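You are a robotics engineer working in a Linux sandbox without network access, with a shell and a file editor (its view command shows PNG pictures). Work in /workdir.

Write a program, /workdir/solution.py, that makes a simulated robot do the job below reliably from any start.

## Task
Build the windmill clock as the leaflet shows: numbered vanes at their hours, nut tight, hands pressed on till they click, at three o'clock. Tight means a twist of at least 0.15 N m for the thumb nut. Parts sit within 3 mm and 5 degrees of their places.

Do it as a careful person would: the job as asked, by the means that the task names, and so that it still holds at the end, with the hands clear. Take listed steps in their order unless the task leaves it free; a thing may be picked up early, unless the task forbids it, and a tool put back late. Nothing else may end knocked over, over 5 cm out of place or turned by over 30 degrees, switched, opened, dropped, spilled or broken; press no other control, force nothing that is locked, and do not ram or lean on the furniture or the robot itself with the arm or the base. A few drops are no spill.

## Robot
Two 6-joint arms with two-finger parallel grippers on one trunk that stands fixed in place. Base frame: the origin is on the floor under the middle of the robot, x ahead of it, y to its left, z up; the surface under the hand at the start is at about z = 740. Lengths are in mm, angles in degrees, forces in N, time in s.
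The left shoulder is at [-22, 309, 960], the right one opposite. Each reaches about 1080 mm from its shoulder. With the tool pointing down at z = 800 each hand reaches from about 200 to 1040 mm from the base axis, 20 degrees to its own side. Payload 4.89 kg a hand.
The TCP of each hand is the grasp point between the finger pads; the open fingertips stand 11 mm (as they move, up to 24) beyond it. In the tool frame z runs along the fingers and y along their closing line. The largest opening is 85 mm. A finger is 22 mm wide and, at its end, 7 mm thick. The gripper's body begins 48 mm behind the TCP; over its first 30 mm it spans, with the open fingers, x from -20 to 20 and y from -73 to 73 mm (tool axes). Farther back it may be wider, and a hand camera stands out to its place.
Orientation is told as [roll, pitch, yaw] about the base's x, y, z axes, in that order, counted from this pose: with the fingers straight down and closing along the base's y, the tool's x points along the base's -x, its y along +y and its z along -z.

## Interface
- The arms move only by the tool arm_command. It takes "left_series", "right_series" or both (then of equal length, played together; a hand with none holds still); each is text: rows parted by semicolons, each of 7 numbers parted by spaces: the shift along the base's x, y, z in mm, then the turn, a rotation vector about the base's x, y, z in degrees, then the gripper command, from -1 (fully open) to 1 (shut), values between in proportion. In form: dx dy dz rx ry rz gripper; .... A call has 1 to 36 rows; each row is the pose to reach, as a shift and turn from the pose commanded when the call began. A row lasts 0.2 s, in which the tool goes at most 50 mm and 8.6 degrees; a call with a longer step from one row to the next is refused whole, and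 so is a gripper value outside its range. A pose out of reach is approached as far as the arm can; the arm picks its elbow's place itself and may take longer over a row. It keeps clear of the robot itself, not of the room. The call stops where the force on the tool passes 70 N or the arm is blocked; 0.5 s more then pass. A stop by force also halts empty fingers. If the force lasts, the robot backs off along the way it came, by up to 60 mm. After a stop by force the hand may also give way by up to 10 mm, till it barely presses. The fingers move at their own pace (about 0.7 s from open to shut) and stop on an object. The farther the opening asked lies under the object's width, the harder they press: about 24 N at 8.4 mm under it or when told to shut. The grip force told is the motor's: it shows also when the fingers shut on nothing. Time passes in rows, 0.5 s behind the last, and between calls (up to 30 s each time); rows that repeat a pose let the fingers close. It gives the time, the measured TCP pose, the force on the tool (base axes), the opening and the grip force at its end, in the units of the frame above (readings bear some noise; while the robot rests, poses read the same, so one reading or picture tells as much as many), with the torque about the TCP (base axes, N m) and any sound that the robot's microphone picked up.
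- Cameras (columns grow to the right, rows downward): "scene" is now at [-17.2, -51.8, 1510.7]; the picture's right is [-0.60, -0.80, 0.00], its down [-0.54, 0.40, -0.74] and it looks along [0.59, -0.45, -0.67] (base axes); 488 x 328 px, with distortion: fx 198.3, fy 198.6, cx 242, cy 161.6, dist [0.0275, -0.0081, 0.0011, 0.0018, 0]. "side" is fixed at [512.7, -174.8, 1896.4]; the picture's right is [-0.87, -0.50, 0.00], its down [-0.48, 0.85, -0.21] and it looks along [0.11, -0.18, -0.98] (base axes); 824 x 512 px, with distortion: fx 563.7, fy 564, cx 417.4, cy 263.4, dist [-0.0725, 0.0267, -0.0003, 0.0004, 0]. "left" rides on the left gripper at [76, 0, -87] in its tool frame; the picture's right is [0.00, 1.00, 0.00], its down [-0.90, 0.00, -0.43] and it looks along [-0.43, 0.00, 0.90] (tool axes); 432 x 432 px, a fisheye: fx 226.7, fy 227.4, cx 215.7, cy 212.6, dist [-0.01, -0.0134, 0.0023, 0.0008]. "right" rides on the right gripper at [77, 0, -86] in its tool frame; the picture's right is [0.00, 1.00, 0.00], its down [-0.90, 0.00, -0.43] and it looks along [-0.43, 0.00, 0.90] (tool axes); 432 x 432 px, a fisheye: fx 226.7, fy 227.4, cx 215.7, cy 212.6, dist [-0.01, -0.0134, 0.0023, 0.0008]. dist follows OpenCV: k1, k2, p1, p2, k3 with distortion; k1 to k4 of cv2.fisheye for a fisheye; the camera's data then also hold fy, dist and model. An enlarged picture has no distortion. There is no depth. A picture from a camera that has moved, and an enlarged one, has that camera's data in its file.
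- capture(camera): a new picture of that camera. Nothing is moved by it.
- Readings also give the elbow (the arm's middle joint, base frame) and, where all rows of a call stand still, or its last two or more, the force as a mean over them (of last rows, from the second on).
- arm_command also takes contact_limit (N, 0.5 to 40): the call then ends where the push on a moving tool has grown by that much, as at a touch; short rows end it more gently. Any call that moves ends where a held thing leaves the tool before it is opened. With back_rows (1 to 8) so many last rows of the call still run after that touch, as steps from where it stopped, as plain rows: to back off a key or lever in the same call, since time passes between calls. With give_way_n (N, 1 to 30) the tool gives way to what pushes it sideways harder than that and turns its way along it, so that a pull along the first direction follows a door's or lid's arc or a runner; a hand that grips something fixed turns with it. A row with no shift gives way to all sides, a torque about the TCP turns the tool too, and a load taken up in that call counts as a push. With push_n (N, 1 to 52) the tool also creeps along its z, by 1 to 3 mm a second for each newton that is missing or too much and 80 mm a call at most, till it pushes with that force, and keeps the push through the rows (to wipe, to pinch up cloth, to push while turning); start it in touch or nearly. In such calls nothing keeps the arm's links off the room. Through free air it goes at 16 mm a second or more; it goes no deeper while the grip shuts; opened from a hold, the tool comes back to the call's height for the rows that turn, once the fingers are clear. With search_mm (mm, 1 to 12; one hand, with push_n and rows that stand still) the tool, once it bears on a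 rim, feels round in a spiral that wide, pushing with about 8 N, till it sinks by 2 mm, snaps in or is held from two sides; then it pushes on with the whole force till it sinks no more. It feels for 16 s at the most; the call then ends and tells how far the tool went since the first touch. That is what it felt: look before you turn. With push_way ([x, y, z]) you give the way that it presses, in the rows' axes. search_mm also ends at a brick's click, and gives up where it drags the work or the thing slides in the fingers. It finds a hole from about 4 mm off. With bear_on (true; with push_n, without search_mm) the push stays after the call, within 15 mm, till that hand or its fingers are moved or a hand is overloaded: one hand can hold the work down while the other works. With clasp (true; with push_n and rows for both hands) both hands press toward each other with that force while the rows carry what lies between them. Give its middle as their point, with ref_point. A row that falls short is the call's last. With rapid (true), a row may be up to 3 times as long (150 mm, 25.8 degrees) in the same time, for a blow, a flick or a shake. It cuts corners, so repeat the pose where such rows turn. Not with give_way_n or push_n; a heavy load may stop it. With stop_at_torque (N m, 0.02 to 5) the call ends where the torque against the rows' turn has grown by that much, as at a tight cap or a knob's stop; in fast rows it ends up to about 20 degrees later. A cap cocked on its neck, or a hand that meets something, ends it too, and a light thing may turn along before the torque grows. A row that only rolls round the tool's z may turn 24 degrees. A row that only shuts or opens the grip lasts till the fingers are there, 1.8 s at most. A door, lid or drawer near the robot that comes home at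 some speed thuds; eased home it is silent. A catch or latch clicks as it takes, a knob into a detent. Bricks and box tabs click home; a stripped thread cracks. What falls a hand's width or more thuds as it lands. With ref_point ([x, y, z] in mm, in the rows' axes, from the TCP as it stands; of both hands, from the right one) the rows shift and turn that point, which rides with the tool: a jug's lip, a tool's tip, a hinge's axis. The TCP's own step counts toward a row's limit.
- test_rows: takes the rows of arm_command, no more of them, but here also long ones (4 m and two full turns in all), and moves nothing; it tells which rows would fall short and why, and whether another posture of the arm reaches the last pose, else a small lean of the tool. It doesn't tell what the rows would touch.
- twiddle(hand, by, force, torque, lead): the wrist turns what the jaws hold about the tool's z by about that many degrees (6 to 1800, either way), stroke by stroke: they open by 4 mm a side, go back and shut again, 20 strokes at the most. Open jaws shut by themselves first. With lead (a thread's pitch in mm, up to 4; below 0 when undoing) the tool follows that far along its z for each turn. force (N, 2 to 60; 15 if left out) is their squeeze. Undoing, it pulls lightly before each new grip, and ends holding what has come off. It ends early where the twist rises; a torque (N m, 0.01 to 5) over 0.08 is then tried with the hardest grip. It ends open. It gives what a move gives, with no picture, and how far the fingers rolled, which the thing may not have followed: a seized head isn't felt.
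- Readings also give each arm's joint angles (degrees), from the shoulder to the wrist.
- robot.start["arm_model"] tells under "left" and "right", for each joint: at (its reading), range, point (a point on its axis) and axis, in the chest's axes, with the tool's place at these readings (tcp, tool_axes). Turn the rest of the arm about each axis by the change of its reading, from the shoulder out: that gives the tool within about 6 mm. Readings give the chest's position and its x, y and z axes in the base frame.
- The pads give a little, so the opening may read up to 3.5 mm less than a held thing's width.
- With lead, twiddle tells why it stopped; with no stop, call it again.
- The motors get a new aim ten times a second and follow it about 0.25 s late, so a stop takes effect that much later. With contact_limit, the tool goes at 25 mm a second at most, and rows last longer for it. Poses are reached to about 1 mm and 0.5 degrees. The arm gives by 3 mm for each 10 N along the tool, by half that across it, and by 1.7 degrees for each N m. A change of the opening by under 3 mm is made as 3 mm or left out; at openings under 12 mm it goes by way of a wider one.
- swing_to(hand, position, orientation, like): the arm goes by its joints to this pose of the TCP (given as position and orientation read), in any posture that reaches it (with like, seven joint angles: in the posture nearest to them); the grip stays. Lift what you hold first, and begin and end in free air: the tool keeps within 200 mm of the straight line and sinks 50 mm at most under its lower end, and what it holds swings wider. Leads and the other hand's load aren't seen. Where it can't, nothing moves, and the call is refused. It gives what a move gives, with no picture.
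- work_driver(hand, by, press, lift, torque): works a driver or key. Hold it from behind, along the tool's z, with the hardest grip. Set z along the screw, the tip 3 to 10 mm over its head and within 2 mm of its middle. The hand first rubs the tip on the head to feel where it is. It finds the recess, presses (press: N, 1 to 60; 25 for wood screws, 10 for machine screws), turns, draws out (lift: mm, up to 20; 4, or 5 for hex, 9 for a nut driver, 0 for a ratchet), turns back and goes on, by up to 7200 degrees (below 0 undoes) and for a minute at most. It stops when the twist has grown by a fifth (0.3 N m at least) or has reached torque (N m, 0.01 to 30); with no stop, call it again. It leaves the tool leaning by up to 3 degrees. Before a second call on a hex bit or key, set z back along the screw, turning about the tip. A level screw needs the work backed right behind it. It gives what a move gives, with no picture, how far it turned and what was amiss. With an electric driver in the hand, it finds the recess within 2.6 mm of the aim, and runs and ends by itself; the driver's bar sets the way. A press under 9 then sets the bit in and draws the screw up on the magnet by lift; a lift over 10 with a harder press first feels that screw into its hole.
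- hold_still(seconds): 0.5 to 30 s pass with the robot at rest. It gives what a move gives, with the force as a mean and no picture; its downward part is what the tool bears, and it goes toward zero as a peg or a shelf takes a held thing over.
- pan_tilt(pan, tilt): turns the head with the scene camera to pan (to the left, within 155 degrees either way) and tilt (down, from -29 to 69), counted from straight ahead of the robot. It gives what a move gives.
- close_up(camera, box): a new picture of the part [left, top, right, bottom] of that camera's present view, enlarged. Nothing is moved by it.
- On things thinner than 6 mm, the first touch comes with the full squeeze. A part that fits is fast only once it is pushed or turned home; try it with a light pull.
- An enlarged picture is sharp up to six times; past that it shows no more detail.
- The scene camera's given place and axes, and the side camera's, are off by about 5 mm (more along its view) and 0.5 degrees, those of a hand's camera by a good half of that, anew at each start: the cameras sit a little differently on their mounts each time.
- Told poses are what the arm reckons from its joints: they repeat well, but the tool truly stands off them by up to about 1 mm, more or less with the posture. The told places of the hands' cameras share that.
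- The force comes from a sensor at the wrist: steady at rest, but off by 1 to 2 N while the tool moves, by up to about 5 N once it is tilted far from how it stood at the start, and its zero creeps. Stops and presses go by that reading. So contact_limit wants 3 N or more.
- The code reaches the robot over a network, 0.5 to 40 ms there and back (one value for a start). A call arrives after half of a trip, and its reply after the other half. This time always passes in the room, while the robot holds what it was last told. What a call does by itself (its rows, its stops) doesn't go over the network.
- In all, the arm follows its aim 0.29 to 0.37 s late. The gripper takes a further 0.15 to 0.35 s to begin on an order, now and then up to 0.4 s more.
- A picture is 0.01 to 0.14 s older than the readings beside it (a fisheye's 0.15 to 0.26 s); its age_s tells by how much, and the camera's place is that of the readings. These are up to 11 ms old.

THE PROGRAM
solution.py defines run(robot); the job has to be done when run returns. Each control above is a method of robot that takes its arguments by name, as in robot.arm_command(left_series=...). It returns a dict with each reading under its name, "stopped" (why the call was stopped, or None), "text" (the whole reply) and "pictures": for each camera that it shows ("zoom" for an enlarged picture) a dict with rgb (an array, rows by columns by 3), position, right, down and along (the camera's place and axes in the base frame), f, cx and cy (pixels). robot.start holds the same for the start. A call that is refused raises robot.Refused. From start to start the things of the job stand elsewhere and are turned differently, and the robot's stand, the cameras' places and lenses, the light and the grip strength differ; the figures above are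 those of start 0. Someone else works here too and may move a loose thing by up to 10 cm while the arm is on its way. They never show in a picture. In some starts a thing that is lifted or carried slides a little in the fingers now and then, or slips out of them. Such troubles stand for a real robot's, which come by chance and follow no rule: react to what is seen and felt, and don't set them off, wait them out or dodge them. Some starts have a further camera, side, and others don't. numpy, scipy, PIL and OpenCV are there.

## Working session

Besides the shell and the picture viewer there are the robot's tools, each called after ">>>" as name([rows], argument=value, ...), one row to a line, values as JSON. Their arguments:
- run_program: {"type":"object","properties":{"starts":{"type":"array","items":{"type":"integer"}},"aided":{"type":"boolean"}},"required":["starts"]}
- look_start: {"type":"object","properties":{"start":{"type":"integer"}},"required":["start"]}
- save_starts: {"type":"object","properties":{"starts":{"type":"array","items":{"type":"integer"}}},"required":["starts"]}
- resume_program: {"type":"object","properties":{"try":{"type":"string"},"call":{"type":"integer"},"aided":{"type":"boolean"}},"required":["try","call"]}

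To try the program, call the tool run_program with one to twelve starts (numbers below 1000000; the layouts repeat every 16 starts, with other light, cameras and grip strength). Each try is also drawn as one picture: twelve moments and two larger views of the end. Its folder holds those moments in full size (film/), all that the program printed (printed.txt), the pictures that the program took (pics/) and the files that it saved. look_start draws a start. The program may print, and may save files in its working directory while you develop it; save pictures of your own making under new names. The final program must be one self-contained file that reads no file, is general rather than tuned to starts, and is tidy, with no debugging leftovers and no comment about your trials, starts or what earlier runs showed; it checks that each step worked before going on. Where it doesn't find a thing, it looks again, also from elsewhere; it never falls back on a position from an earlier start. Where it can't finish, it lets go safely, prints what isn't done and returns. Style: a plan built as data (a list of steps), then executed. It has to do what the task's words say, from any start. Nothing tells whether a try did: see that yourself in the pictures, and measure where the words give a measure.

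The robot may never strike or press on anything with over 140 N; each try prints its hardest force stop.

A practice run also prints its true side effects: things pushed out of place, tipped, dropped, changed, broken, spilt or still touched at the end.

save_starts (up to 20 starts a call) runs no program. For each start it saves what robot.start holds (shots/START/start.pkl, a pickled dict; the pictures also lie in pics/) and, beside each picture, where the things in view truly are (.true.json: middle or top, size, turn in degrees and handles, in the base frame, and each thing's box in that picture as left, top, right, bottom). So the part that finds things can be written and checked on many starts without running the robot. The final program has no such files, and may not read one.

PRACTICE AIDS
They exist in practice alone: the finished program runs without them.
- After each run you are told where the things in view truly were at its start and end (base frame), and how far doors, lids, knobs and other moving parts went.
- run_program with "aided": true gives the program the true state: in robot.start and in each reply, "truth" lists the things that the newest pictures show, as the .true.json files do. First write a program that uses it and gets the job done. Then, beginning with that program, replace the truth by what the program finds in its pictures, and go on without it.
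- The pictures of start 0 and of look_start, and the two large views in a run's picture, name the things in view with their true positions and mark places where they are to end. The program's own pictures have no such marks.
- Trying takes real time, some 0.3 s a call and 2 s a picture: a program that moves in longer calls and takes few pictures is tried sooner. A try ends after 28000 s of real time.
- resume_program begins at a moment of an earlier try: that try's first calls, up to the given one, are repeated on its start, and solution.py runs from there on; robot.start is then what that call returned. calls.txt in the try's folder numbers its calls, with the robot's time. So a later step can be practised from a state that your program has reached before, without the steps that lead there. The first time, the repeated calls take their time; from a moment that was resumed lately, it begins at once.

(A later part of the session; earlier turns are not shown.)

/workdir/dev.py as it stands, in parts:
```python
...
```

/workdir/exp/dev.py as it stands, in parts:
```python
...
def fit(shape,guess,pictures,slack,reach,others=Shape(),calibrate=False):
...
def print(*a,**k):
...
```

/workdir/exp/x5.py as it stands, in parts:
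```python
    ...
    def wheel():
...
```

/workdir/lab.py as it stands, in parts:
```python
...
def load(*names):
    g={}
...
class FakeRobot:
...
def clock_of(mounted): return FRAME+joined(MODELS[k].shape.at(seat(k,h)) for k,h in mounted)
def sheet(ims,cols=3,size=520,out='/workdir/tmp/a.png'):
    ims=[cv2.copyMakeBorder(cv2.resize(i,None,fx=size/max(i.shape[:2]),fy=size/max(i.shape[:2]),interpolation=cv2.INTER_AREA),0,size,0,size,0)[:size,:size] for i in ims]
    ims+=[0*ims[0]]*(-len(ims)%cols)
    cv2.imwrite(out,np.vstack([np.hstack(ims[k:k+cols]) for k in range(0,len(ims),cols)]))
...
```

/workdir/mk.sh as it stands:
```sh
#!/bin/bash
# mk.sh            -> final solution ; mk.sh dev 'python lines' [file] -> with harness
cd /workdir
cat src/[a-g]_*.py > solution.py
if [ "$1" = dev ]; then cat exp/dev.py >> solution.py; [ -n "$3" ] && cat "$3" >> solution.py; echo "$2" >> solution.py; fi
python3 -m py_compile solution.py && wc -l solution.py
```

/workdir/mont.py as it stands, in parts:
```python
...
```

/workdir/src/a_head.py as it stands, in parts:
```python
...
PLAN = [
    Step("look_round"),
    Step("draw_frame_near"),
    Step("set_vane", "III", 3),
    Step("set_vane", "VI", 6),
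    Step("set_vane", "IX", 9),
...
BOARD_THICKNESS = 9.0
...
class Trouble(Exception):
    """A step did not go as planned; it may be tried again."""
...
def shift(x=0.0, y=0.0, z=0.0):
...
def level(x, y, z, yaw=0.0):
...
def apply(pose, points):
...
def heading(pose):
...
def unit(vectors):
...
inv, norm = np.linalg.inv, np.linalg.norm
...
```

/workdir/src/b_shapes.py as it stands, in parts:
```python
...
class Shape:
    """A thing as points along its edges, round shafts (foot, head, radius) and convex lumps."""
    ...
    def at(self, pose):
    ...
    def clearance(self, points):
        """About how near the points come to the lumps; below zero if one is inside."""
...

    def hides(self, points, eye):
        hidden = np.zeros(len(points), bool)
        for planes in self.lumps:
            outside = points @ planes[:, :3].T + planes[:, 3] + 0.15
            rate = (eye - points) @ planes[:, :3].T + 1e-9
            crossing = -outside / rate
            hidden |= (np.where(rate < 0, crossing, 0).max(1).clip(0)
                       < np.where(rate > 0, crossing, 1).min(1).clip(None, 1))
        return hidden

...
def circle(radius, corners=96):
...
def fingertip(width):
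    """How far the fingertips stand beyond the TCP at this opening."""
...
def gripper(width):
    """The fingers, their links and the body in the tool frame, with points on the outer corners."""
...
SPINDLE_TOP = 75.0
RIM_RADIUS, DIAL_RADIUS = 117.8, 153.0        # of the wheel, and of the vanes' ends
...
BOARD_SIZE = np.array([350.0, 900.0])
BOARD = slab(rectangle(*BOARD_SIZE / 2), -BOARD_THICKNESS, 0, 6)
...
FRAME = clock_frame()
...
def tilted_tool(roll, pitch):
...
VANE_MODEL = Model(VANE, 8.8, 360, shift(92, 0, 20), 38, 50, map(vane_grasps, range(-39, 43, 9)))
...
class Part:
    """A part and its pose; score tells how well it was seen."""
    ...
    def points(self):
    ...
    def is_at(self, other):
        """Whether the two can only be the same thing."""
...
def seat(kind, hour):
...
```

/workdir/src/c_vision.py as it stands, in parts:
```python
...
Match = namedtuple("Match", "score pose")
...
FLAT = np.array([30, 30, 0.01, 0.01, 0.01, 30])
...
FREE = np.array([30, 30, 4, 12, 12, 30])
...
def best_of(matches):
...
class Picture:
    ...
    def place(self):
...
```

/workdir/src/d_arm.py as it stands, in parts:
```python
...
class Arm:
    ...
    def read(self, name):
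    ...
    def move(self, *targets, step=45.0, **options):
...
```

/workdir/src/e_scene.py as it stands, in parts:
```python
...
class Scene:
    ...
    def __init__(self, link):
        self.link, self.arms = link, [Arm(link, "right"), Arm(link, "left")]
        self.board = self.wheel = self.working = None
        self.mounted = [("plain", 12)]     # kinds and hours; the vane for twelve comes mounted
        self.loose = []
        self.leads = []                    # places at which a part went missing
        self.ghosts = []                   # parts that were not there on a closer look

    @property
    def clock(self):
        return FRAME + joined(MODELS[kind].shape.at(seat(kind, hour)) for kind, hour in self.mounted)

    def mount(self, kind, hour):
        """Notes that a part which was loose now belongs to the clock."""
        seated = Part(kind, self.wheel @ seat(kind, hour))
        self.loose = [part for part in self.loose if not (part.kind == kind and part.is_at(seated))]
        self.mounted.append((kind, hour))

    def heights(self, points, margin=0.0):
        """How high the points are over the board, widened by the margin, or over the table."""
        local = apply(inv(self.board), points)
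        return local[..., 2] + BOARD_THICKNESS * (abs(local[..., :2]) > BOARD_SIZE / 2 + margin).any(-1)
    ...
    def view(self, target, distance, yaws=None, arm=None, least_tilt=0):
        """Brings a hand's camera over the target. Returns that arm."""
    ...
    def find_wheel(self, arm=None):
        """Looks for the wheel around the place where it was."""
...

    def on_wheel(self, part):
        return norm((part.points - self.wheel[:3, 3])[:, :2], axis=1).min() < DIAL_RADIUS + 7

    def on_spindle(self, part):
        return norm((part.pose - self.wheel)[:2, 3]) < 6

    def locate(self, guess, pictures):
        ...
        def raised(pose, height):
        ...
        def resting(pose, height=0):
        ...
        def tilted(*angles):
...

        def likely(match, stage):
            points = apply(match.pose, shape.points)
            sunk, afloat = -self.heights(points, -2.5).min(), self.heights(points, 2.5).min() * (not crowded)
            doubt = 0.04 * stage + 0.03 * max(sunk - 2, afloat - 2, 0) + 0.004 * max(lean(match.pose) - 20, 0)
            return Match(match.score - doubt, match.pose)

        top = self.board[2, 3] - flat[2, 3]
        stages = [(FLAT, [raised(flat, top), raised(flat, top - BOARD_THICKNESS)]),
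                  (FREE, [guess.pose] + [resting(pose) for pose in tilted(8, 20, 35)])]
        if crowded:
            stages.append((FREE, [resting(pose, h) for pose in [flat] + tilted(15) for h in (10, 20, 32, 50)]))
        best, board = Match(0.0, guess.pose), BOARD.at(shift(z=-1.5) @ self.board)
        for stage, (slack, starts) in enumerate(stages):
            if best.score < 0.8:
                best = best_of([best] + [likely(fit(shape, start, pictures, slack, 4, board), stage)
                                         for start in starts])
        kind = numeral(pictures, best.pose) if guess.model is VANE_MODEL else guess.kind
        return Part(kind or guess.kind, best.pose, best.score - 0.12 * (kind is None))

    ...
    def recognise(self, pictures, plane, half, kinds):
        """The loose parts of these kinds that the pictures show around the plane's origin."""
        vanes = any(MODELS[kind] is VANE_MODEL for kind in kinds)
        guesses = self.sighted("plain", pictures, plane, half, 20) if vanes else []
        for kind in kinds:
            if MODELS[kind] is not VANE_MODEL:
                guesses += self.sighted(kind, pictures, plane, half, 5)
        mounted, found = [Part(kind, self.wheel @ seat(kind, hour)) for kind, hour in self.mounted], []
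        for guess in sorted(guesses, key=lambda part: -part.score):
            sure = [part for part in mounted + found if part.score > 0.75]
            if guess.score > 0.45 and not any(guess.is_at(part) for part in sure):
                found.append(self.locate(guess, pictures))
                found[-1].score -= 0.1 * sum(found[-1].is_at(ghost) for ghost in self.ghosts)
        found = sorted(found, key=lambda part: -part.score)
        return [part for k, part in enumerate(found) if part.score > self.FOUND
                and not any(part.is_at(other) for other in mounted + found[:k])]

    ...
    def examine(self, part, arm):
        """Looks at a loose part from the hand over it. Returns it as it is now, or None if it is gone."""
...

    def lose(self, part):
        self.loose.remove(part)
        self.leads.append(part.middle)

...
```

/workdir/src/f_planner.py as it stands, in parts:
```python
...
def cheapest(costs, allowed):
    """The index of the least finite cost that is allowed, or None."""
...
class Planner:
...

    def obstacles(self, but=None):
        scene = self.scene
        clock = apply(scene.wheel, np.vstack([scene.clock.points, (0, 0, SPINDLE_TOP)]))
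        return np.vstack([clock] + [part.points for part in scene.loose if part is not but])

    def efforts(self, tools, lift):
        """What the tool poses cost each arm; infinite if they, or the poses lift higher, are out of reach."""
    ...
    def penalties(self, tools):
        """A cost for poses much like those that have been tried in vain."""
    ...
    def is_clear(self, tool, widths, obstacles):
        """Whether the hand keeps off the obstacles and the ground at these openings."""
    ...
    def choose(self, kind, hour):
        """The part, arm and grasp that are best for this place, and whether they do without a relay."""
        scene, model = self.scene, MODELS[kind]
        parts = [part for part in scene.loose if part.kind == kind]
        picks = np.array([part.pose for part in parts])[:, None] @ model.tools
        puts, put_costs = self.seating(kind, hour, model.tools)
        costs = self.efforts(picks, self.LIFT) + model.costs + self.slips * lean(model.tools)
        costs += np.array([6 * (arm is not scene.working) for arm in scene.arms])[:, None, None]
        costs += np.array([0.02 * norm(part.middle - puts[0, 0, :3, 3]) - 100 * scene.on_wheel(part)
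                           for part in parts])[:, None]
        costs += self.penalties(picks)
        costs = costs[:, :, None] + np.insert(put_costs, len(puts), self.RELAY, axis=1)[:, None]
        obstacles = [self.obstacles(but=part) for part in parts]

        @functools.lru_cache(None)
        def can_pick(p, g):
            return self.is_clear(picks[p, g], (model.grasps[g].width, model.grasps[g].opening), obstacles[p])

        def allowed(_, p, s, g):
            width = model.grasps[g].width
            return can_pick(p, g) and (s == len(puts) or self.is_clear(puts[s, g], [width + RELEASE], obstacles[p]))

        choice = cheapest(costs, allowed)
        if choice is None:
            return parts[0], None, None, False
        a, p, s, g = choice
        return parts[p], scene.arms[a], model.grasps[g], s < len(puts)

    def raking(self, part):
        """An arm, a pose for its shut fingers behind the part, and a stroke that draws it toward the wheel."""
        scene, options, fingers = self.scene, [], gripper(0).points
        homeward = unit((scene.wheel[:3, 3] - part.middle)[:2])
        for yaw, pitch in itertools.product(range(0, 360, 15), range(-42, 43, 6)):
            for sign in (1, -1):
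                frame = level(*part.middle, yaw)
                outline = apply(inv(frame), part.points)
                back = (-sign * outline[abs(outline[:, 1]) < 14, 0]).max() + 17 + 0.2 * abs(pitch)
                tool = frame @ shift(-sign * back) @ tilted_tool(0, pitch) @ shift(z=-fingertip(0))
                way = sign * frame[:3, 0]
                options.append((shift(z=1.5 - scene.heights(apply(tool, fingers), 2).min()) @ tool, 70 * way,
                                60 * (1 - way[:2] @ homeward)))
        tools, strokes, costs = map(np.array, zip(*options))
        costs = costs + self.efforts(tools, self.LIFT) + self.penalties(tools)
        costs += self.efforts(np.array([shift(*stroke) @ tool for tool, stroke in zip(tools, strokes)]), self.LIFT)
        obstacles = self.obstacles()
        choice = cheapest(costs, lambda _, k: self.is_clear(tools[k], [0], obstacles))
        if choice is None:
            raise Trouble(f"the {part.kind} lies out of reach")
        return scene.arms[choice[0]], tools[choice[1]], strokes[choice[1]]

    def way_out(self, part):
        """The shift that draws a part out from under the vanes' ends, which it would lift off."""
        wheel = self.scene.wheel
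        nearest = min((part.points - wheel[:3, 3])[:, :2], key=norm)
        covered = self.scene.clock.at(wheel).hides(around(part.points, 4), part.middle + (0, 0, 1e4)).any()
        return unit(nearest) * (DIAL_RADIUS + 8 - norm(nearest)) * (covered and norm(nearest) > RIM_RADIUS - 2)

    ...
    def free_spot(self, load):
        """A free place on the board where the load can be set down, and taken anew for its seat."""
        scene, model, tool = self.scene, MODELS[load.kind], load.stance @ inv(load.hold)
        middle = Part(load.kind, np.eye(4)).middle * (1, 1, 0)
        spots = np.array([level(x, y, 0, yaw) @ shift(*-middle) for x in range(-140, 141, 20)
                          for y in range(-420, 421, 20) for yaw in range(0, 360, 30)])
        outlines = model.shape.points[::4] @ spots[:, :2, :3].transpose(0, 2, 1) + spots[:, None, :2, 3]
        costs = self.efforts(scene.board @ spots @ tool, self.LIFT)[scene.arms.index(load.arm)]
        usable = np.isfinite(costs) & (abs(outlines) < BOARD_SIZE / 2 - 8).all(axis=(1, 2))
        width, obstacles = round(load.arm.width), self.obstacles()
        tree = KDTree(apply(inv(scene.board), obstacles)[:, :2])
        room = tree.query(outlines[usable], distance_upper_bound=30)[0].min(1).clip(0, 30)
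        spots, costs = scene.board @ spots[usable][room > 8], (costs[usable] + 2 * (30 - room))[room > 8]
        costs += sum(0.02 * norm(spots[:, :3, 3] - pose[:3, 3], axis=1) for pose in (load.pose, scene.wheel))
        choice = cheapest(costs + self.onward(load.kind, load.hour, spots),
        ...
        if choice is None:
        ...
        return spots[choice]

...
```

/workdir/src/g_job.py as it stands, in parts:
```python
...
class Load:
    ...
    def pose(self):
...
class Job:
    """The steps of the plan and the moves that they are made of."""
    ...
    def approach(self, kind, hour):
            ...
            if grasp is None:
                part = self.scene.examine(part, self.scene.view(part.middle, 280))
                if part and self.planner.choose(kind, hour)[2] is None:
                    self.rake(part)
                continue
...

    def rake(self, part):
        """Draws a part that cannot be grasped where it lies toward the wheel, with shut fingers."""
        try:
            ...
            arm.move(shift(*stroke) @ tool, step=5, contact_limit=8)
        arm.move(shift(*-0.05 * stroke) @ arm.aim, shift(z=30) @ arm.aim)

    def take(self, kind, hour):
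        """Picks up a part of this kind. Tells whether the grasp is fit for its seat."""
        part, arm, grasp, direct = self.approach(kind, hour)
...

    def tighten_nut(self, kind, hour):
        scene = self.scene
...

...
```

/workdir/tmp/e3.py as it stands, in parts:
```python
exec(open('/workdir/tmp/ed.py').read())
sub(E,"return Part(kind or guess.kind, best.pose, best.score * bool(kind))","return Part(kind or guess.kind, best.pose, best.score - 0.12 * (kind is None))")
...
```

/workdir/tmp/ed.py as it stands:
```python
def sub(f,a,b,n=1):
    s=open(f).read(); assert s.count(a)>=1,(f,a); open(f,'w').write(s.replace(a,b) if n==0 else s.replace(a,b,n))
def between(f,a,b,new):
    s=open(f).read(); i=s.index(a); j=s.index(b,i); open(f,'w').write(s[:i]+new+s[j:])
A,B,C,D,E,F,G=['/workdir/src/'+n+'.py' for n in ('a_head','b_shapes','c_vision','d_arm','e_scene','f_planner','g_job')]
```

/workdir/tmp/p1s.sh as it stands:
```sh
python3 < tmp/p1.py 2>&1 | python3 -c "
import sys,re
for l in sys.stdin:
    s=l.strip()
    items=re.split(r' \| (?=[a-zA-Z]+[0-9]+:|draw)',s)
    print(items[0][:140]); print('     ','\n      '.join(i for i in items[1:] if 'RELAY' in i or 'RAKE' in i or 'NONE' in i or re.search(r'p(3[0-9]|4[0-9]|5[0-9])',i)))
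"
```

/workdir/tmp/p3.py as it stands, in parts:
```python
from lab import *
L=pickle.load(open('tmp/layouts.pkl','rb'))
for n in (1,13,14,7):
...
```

```bash
cd /workdir && cat > tmp/e4.py <<'EOF'
exec(open('/workdir/tmp/ed.py').read())
sub(B,'''    def hides(self, points, eye):''','''    @functools.cached_property
    def surface(self):
        """Points on its edges and all over its upper faces."""
        def inside(points):
            return np.any([(points @ planes[:, :3].T + planes[:, 3]).max(1) < 0 for planes in self.lumps], axis=0)

        x, y, z = self.points.T
        grid = np.array(list(itertools.product(np.arange(x.min(), x.max(), 6), np.arange(y.min(), y.max(), 6),
                                               np.unique(z.round(1)))))
        return np.vstack([self.points, grid[inside(grid - (0, 0, 0.2)) & ~inside(grid + (0, 0, 0.2))]])

    def hides(self, points, eye):''')
sub(B,'''    @property
    def middle(self):''','''    @property
    def surface(self):
        return apply(self.pose, self.model.shape.surface)

    @property
    def middle(self):''')
sub(E,'''    def mount(self, kind, hour):''','''    @property
    def seated(self):
        return [Part(kind, self.wheel @ seat(kind, hour)) for kind, hour in self.mounted]

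    def mount(self, kind, hour):''')
sub(E,'''        seated = Part(kind, self.wheel @ seat(kind, hour))
        self.loose = [part for part in self.loose if not (part.kind == kind and part.is_at(seated))]
        self.mounted.append((kind, hour))
''','''        self.mounted.append((kind, hour))
        self.loose = [part for part in self.loose if not (part.kind == kind and part.is_at(self.seated[-1]))]
''')
sub(E,"        mounted, found = [Part(kind, self.wheel @ seat(kind, hour)) for kind, hour in self.mounted], []\n","        mounted, found = self.seated, []\n")
sub(E,'''        stages = [(FLAT, [raised(flat, top), raised(flat, top - BOARD_THICKNESS)]),
                  (FREE, [guess.pose] + [resting(pose) for pose in tilted(8, 20, 35)])]
        if crowded:
            stages.append((FREE, [resting(pose, h) for pose in [flat] + tilted(15) for h in (10, 20, 32, 50)]))
        best, board = Match(0.0, guess.pose), BOARD.at(shift(z=-1.5) @ self.board)
        for stage, (slack, starts) in enumerate(stages):
            if best.score < 0.8:
                best = best_of([best] + [likely(fit(shape, start, pictures, slack, 4, board), stage)
                                         for start in starts])
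''','''        board = BOARD.at(shift(z=-1.5) @ self.board)
        roof = self.clock.at(self.wheel) if self.on_wheel(guess) and self.is_outside_rim(guess) else Shape()
        stages = [(FLAT, board + roof, [raised(flat, top), raised(flat, top - BOARD_THICKNESS)]),
                  (FREE, board, [guess.pose] + [resting(pose) for pose in tilted(8, 20, 35)])]
        if crowded:
            stages.append((FREE, board, [resting(pose, h) for pose in [flat] + tilted(15) for h in (10, 20, 32, 50)]))
        best = Match(0.0, guess.pose)
        for stage, (slack, others, starts) in enumerate(stages):
            if best.score < 0.8:
                best = best_of([best] + [likely(fit(shape, start, pictures, slack, 4, others), stage)
                                         for start in starts])
''')
sub(E,'''    def on_wheel(self, part):
        return norm((part.points - self.wheel[:3, 3])[:, :2], axis=1).min() < DIAL_RADIUS + 7
''','''    def from_spindle(self, points):
        """How near to the spindle the points come, seen from above."""
        return norm(points[..., :2] - self.wheel[:2, 3], axis=-1).min(-1)

    def on_wheel(self, part):
        return self.from_spindle(part.points) < DIAL_RADIUS + 7
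''')
sub(E,"if self.on_wheel(guess) and self.is_outside_rim(guess) else Shape()","if RIM_RADIUS - 8 < self.from_spindle(guess.points) < DIAL_RADIUS + 20 else Shape()")
sub(E,'''        roof = self.clock.at(self.wheel) if RIM_RADIUS - 8 < self.from_spindle(guess.points) < DIAL_RADIUS + 20 else Shape()
''','''        beside_rim = RIM_RADIUS - 8 < self.from_spindle(guess.points) < DIAL_RADIUS + 20
        roof = self.clock.at(self.wheel) if beside_rim else Shape()
''')
sub(E,'''    def on_spindle(self, part):
        return norm((part.pose - self.wheel)[:2, 3]) < 6
''','''    def on_spindle(self, part):
        return self.from_spindle(part.pose[None, :3, 3]) < 6
''')
sub(F,'''        clock = apply(scene.wheel, np.vstack([scene.clock.points, (0, 0, SPINDLE_TOP)]))
        return np.vstack([clock] + [part.points for part in scene.loose if part is not but])
''','''        frame = apply(scene.wheel, np.vstack([FRAME.surface, (0, 0, SPINDLE_TOP)]))
        return np.vstack([frame] + [part.surface for part in scene.seated + scene.loose if part not in but])
''')
sub(F,"def obstacles(self, but=None):","def obstacles(self, but=()):")
sub(F,"self.obstacles(but=part) for part in parts","self.obstacles(but=[part]) for part in parts")
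sub(F,'''        parts = [part for part in scene.loose if part.kind == kind]
''','''        parts = [part for part in scene.loose if part.kind == kind]
        parts = [part for part in parts if scene.on_wheel(part)] or parts
''')
sub(F,'''        costs += np.array([0.02 * norm(part.middle - puts[0, 0, :3, 3]) - 100 * scene.on_wheel(part)
                           for part in parts])[:, None]
''','''        costs += np.array([0.02 * norm(part.middle - puts[0, 0, :3, 3]) for part in parts])[:, None]
''')
between(F,"    def raking(self","    def way_out",'''    def prospect(self, part, push):
        """What it costs to push a part this far: it should end in the open, well on the board, and miss the wheel."""
        scene, obstacles = self.scene, self.obstacles(but=[part])
        if part.middle[2] < scene.board[2, 3] - 2.5:
            obstacles = np.vstack([obstacles, apply(scene.board, BOARD.surface)])
        path = part.surface + np.multiply.outer((0, 0.33, 0.67, 1), push)[:, None]
        radii = scene.from_spindle(path)
        if radii.min() < min(radii[0] - 1, DIAL_RADIUS + 10):
            return np.inf
        room = KDTree(obstacles[:, :2]).query(path[1:, :, :2], distance_upper_bound=20)[0].clip(0, 20)
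        astray = abs(apply(inv(scene.board), part.middle + push)[:2]) + 100 - BOARD_SIZE / 2
        return (20 - room).mean(1) @ (5, 5, 15) + norm(astray.clip(0)) + 2 * max(DIAL_RADIUS + 10 - radii[-1], 0)

    def raking(self, part):
        """An arm, a pose for its shut fingers behind the part, and a stroke that pushes it to a better place."""
        scene, options, fingers = self.scene, [], gripper(0).points
        for yaw in range(0, 360, 15):
            frame = level(*part.middle, heading(part.pose) + yaw)
            outline, cost = apply(inv(frame), part.points), self.prospect(part, 65 * frame[:3, 0])
            behind = frame @ shift(outline[abs(outline[:, 1]) < 14, 0].min() - 16)
            for facing, pitch in itertools.product((0, 180), range(-42, 43, 6)):
                tool = behind @ level(-0.2 * abs(pitch), 0, 0, facing) @ tilted_tool(0, pitch) @ shift(z=-fingertip(0))
                tips = apply(tool, fingers)
                rise = 1.5 + max(-scene.heights(tips, 2).min(), part.points[:, 2].min() - tips[:, 2].min())
                options.append((shift(z=rise) @ tool, 75 * frame[:3, 0], cost))
        tools, strokes, costs = map(np.array, zip(*options))
        ends = np.array([shift(*stroke) @ tool for tool, stroke in zip(tools, strokes)])
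        costs = costs + self.efforts(tools, self.LIFT) + self.efforts(ends, self.LIFT) + self.penalties(tools)
        obstacles, clock = self.obstacles(), self.obstacles(but=scene.loose)

        def allowed(_, k):
            way = (apply(inv(shift(*share * strokes[k]) @ tools[k]), clock) for share in (0.25, 0.5, 0.75, 1))
            return self.is_clear(tools[k], [0], obstacles) and all(gripper(0).clearance(near) > 1 for near in way)

        choice = cheapest(costs, allowed)
        if choice is None:
            raise Trouble(f"the {part.kind} lies out of reach")
        return scene.arms[choice[0]], tools[choice[1]], strokes[choice[1]]

''')
sub(F,'''        spots, costs = scene.board @ spots[usable][room > 8], (costs[usable] + 2 * (30 - room))[room > 8]
''','''        on_wheel = norm(outlines[usable] - (inv(scene.board) @ scene.wheel)[:2, 3], axis=-1).min(1) < DIAL_RADIUS + 12
        costs = costs[usable] + 2 * (30 - room) + 150 * on_wheel
        spots, costs = scene.board @ spots[usable][room > 8], costs[room > 8]
''')
sub(G,'''                part = self.scene.examine(part, self.scene.view(part.middle, 280))
                if part and self.planner.choose(kind, hour)[2] is None:
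''','''                part = self.scene.inspect(part)
                if part and self.planner.choose(kind, hour)[2] is None:
''')
sub(G,'''        """Draws a part that cannot be grasped where it lies toward the wheel, with shut fingers."""''','''        """Pushes a part that cannot be grasped where it lies to a better place, with shut fingers."""''')
sub(G,'''        arm.move(shift(*-0.05 * stroke) @ arm.aim, shift(z=30) @ arm.aim)
''','''        arm.move(shift(*-0.05 * stroke) @ arm.aim, shift(z=30) @ arm.aim)
        if self.scene.on_wheel(part):
            self.scene.find_wheel()
''')
sub(E,'''    def lose(self, part):''','''    def inspect(self, part):
        """Examines a loose part from straight above; what no camera gets a view of is no part of the clock."""
        try:
            return self.examine(part, self.view(part.middle, 280))
        except Trouble:
            self.ghosts.append(part)
            self.lose(part)
            raise

    def lose(self, part):''')
EOF
python3 tmp/e4.py && ./mk.sh dev '' && time bash tmp/p1s.sh
```

```text
1833 solution.py
1 [834.6 -14.3 748.7 | yaw 0.4 lean 0.0] 1.3s III3:l x-21 p6 c11
      pla11:l x24 p6 c4 RELAY[40.0 340.0 0.0 | yaw 30.0 lean 0.0] 0.5s l p36 True
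      nut12:r x0 p30 c9 RELAY[-40.0 -320.0 0.0 | yaw 90.0 lean 0.0] 0.4s r p0 True
10 [650.2 -459.6 749.9 | yaw -45.7 lean 0.0] 0.9s III3:r x15 p0 c0
      pla11:r x-39 p12 c17 RELAY[0.1 220.0 0.0 | yaw 0.0 lean 0.0] 0.3s r p0 True
      nut12:r x0 p30 c9 RELAY[-60.0 -260.0 0.0 | yaw 60.0 lean 0.0] 0.4s r p0 True
2 [785.2 35.2 749.4 | yaw 0.1 lean 0.0] 0.6s III3:l x15 p0 c0
      pla11:l x-12 p22 c53 RELAY[100.0 260.0 0.0 | yaw -120.0 lean 0.0] 0.3s l p0 True
5 [834.3 34.2 749.4 | yaw -0.0 lean 0.0] 0.5s III3:l x15 p6 c2
      pla1:r x15 p36 c19
6 [835.3 -14.5 749.9 | yaw -0.2 lean 0.0] 0.4s III3:l x-12 p6 c38
      plain11:RAKE left [1017.5 470.6 769.2 | yaw 43.3 lean 42.0] [-55. -51.   0.]
7 [835.9 -15.0 748.7 | yaw -0.1 lean 0.0] 0.8s III3:l x-12 p6 c38
      pla11:l x15 p18 c5 RELAY[-60.0 260.0 0.0 | yaw 30.0 lean 0.0] 0.5s l p36 True
9 [834.6 35.1 749.6 | yaw 0.1 lean 0.0] 0.8s III3:l x15 p6 c2
      pla1:r x15 p36 c19
      pla11:l x15 p6 c2 RELAY[-40.0 200.0 0.0 | yaw 180.0 lean 0.0] 0.3s l p6 True
0 [651.0 -460.8 749.8 | yaw -45.4 lean 0.0] 0.6s III3:r x15 p0 c0
      pla11:r x-12 p40 c69 RELAY[40.0 280.0 0.0 | yaw -30.0 lean 0.0] 0.3s r p0 True
13 [884.6 35.1 749.6 | yaw 0.1 lean 0.0] 0.8s draw 38 [-96.1 -52.9 30.0 | yaw 118.8 lean 0.0]
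      pla1:r x15 p36 c19
      pla11:l x15 p12 c4 RELAY[-80.0 360.0 -0.0 | yaw -150.0 lean 0.0] 0.4s l p36 True
14 [884.6 -14.9 749.6 | yaw 0.1 lean 0.0] 1.2s draw 15 [-98.5 -48.3 30.0 | yaw 116.1 lean 0.0]
      III3:l x15 p0 c0 RELAY[40.0 300.0 0.0 | yaw -30.0 lean 0.0] 0.2s l p36 True
      pla1:r x15 p36 c19
      pla10:l x6 p0 c2 RELAY[-19.9 200.0 0.0 | yaw -0.0 lean 0.0] 0.4s r p36 True
      pla11:l x15 p12 c4 RELAY[-60.0 260.0 0.0 | yaw 30.0 lean 0.0] 0.2s l p36 True
real	0m9.009s
user	0m8.882s
sys	0m0.140s
```

```bash
cd /workdir && cat > tmp/p2.py <<'EOF'
from lab import *
import random
L=pickle.load(open('tmp/layouts.pkl','rb'))
rng=np.random.default_rng(int(__import__('os').environ.get('SEED',0)))
def poly(p): 
    P=p.points[:,:2].astype(np.float32); return cv2.convexHull(P)
def overlap(a,b): return cv2.intersectConvexConvex(poly(a),poly(b))[0]>1
stats=Counter(); t0=time.time(); ims=[]
def draw(S,part,hist):
    im=np.full((500,1000,3),255,np.uint8); c=S.board[:2,3]
    def px(P): return np.c_[500-(P[:,1]-c[1]),250-(P[:,0]-c[0])].astype(int)
    for P,col in [(apply(S.board,BOARD.points),(0,120,200)),(apply(S.wheel,S.clock.points),(0,0,0))]+[(p.points,(120,120,120)) for p in S.loose]+[(h,(0,0,255)) for h in hist]:
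        for u in px(P): cv2.circle(im,tuple(map(int,u)),1,col,-1)
    return im
while time.time()-t0<150:
    n=rng.choice(list(L)); parts,wheel,board=L[n]
    J=Job(FakeRobot(n)); S=J.scene; S.wheel,S.board=wheel,board; S.loose=[Part(k,p) for k,p in parts]
    steps=[s for s in PLAN if s.kind and s.action!='tighten_nut']; k=rng.integers(len(steps))
    for _,kind,hour in steps[:k]:
        c=[p for p in S.loose if p.kind==kind]; S.loose.remove(min(c,key=lambda p:abs(p.middle[1]-wheel[1,3]))); S.mounted.append((kind,hour))
    _,kind,hour=steps[k]
    part=min([p for p in S.loose if p.kind==kind],key=lambda p:abs(p.middle[1]-wheel[1,3])); S.loose.remove(part)
    for _ in range(300):
        q=Part(kind,level(*(part.pose[:2,3]+rng.uniform(-110,110,2)),board[2,3],heading(part.pose)+rng.normal(0,25)))
        loc=apply(inv(board),q.points)
        if (abs(loc[:,:2])>BOARD_SIZE/2+10).any() or S.from_spindle(q.points)<119 or any(overlap(q,p) for p in S.loose): continue
        d=KDTree(J.planner.obstacles()[:,:2]).query(q.points[:,:2])[0].min()
        if d<4: break
    else: continue
    S.loose.append(q); S.loose=[p for p in S.loose if p is q or p.kind!=kind or True]
    hist=[]; res=None
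    for r in range(6):
        others=[p for p in S.loose if p.kind==kind and p is not q]
        for p in others: p.kind='_'+p.kind
        part,arm,g,direct=J.planner.choose(kind,hour)
        for p in others: p.kind=p.kind[1:]
        if g is not None: res=f'{r} rakes'; break
        try: a,t,s=J.planner.raking(q)
        except Trouble: res='stuck'; break
        J.planner.failures.append(t); hist.append(q.points); u=unit(s)
        for _ in range(15):
            q.pose=shift(*4*u)@q.pose
            for p in S.loose:
                if p is not q and overlap(p,q): p.pose=shift(*4*u)@p.pose; stats['pushed other']+=.1
        if S.from_spindle(q.points)<117: stats['hit wheel']+=1
    stats[res,'vane' if q.model is VANE_MODEL else kind]+=1
    if res!='0 rakes' and len(ims)<60: ims.append((res,draw(S,q,hist+[q.points])))
for k in sorted(stats,key=str): print(k,stats[k])
ims.sort(key=lambda x:str(x[0]),reverse=True)
I=[cv2.putText(cv2.resize(i,None,fx=.55,fy=.55,interpolation=cv2.INTER_AREA),str(r),(5,20),0,.6,(0,0,0)) for r,i in ims[:12]]; I+=[I[0]*0]*(-len(I)%3)
cv2.imwrite('tmp/a.png',np.vstack([np.hstack(I[k:k+3]) for k in range(0,len(I),3)]))
EOF
sed -i 's/^L=pickle.load(open(.tmp\/layouts.pkl.,.rb.))/&; L={k:v for k,v in L.items() if k not in (0,10,13,14)}/' tmp/p2.py; python3 < tmp/p2.py
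```

```text
('0 rakes', 'cover') 71
('0 rakes', 'hour hand') 55
('0 rakes', 'nut') 53
('0 rakes', 'vane') 570
('1 rakes', 'vane') 35
('stuck', 'vane') 11
pushed other 11.899999999999974
```

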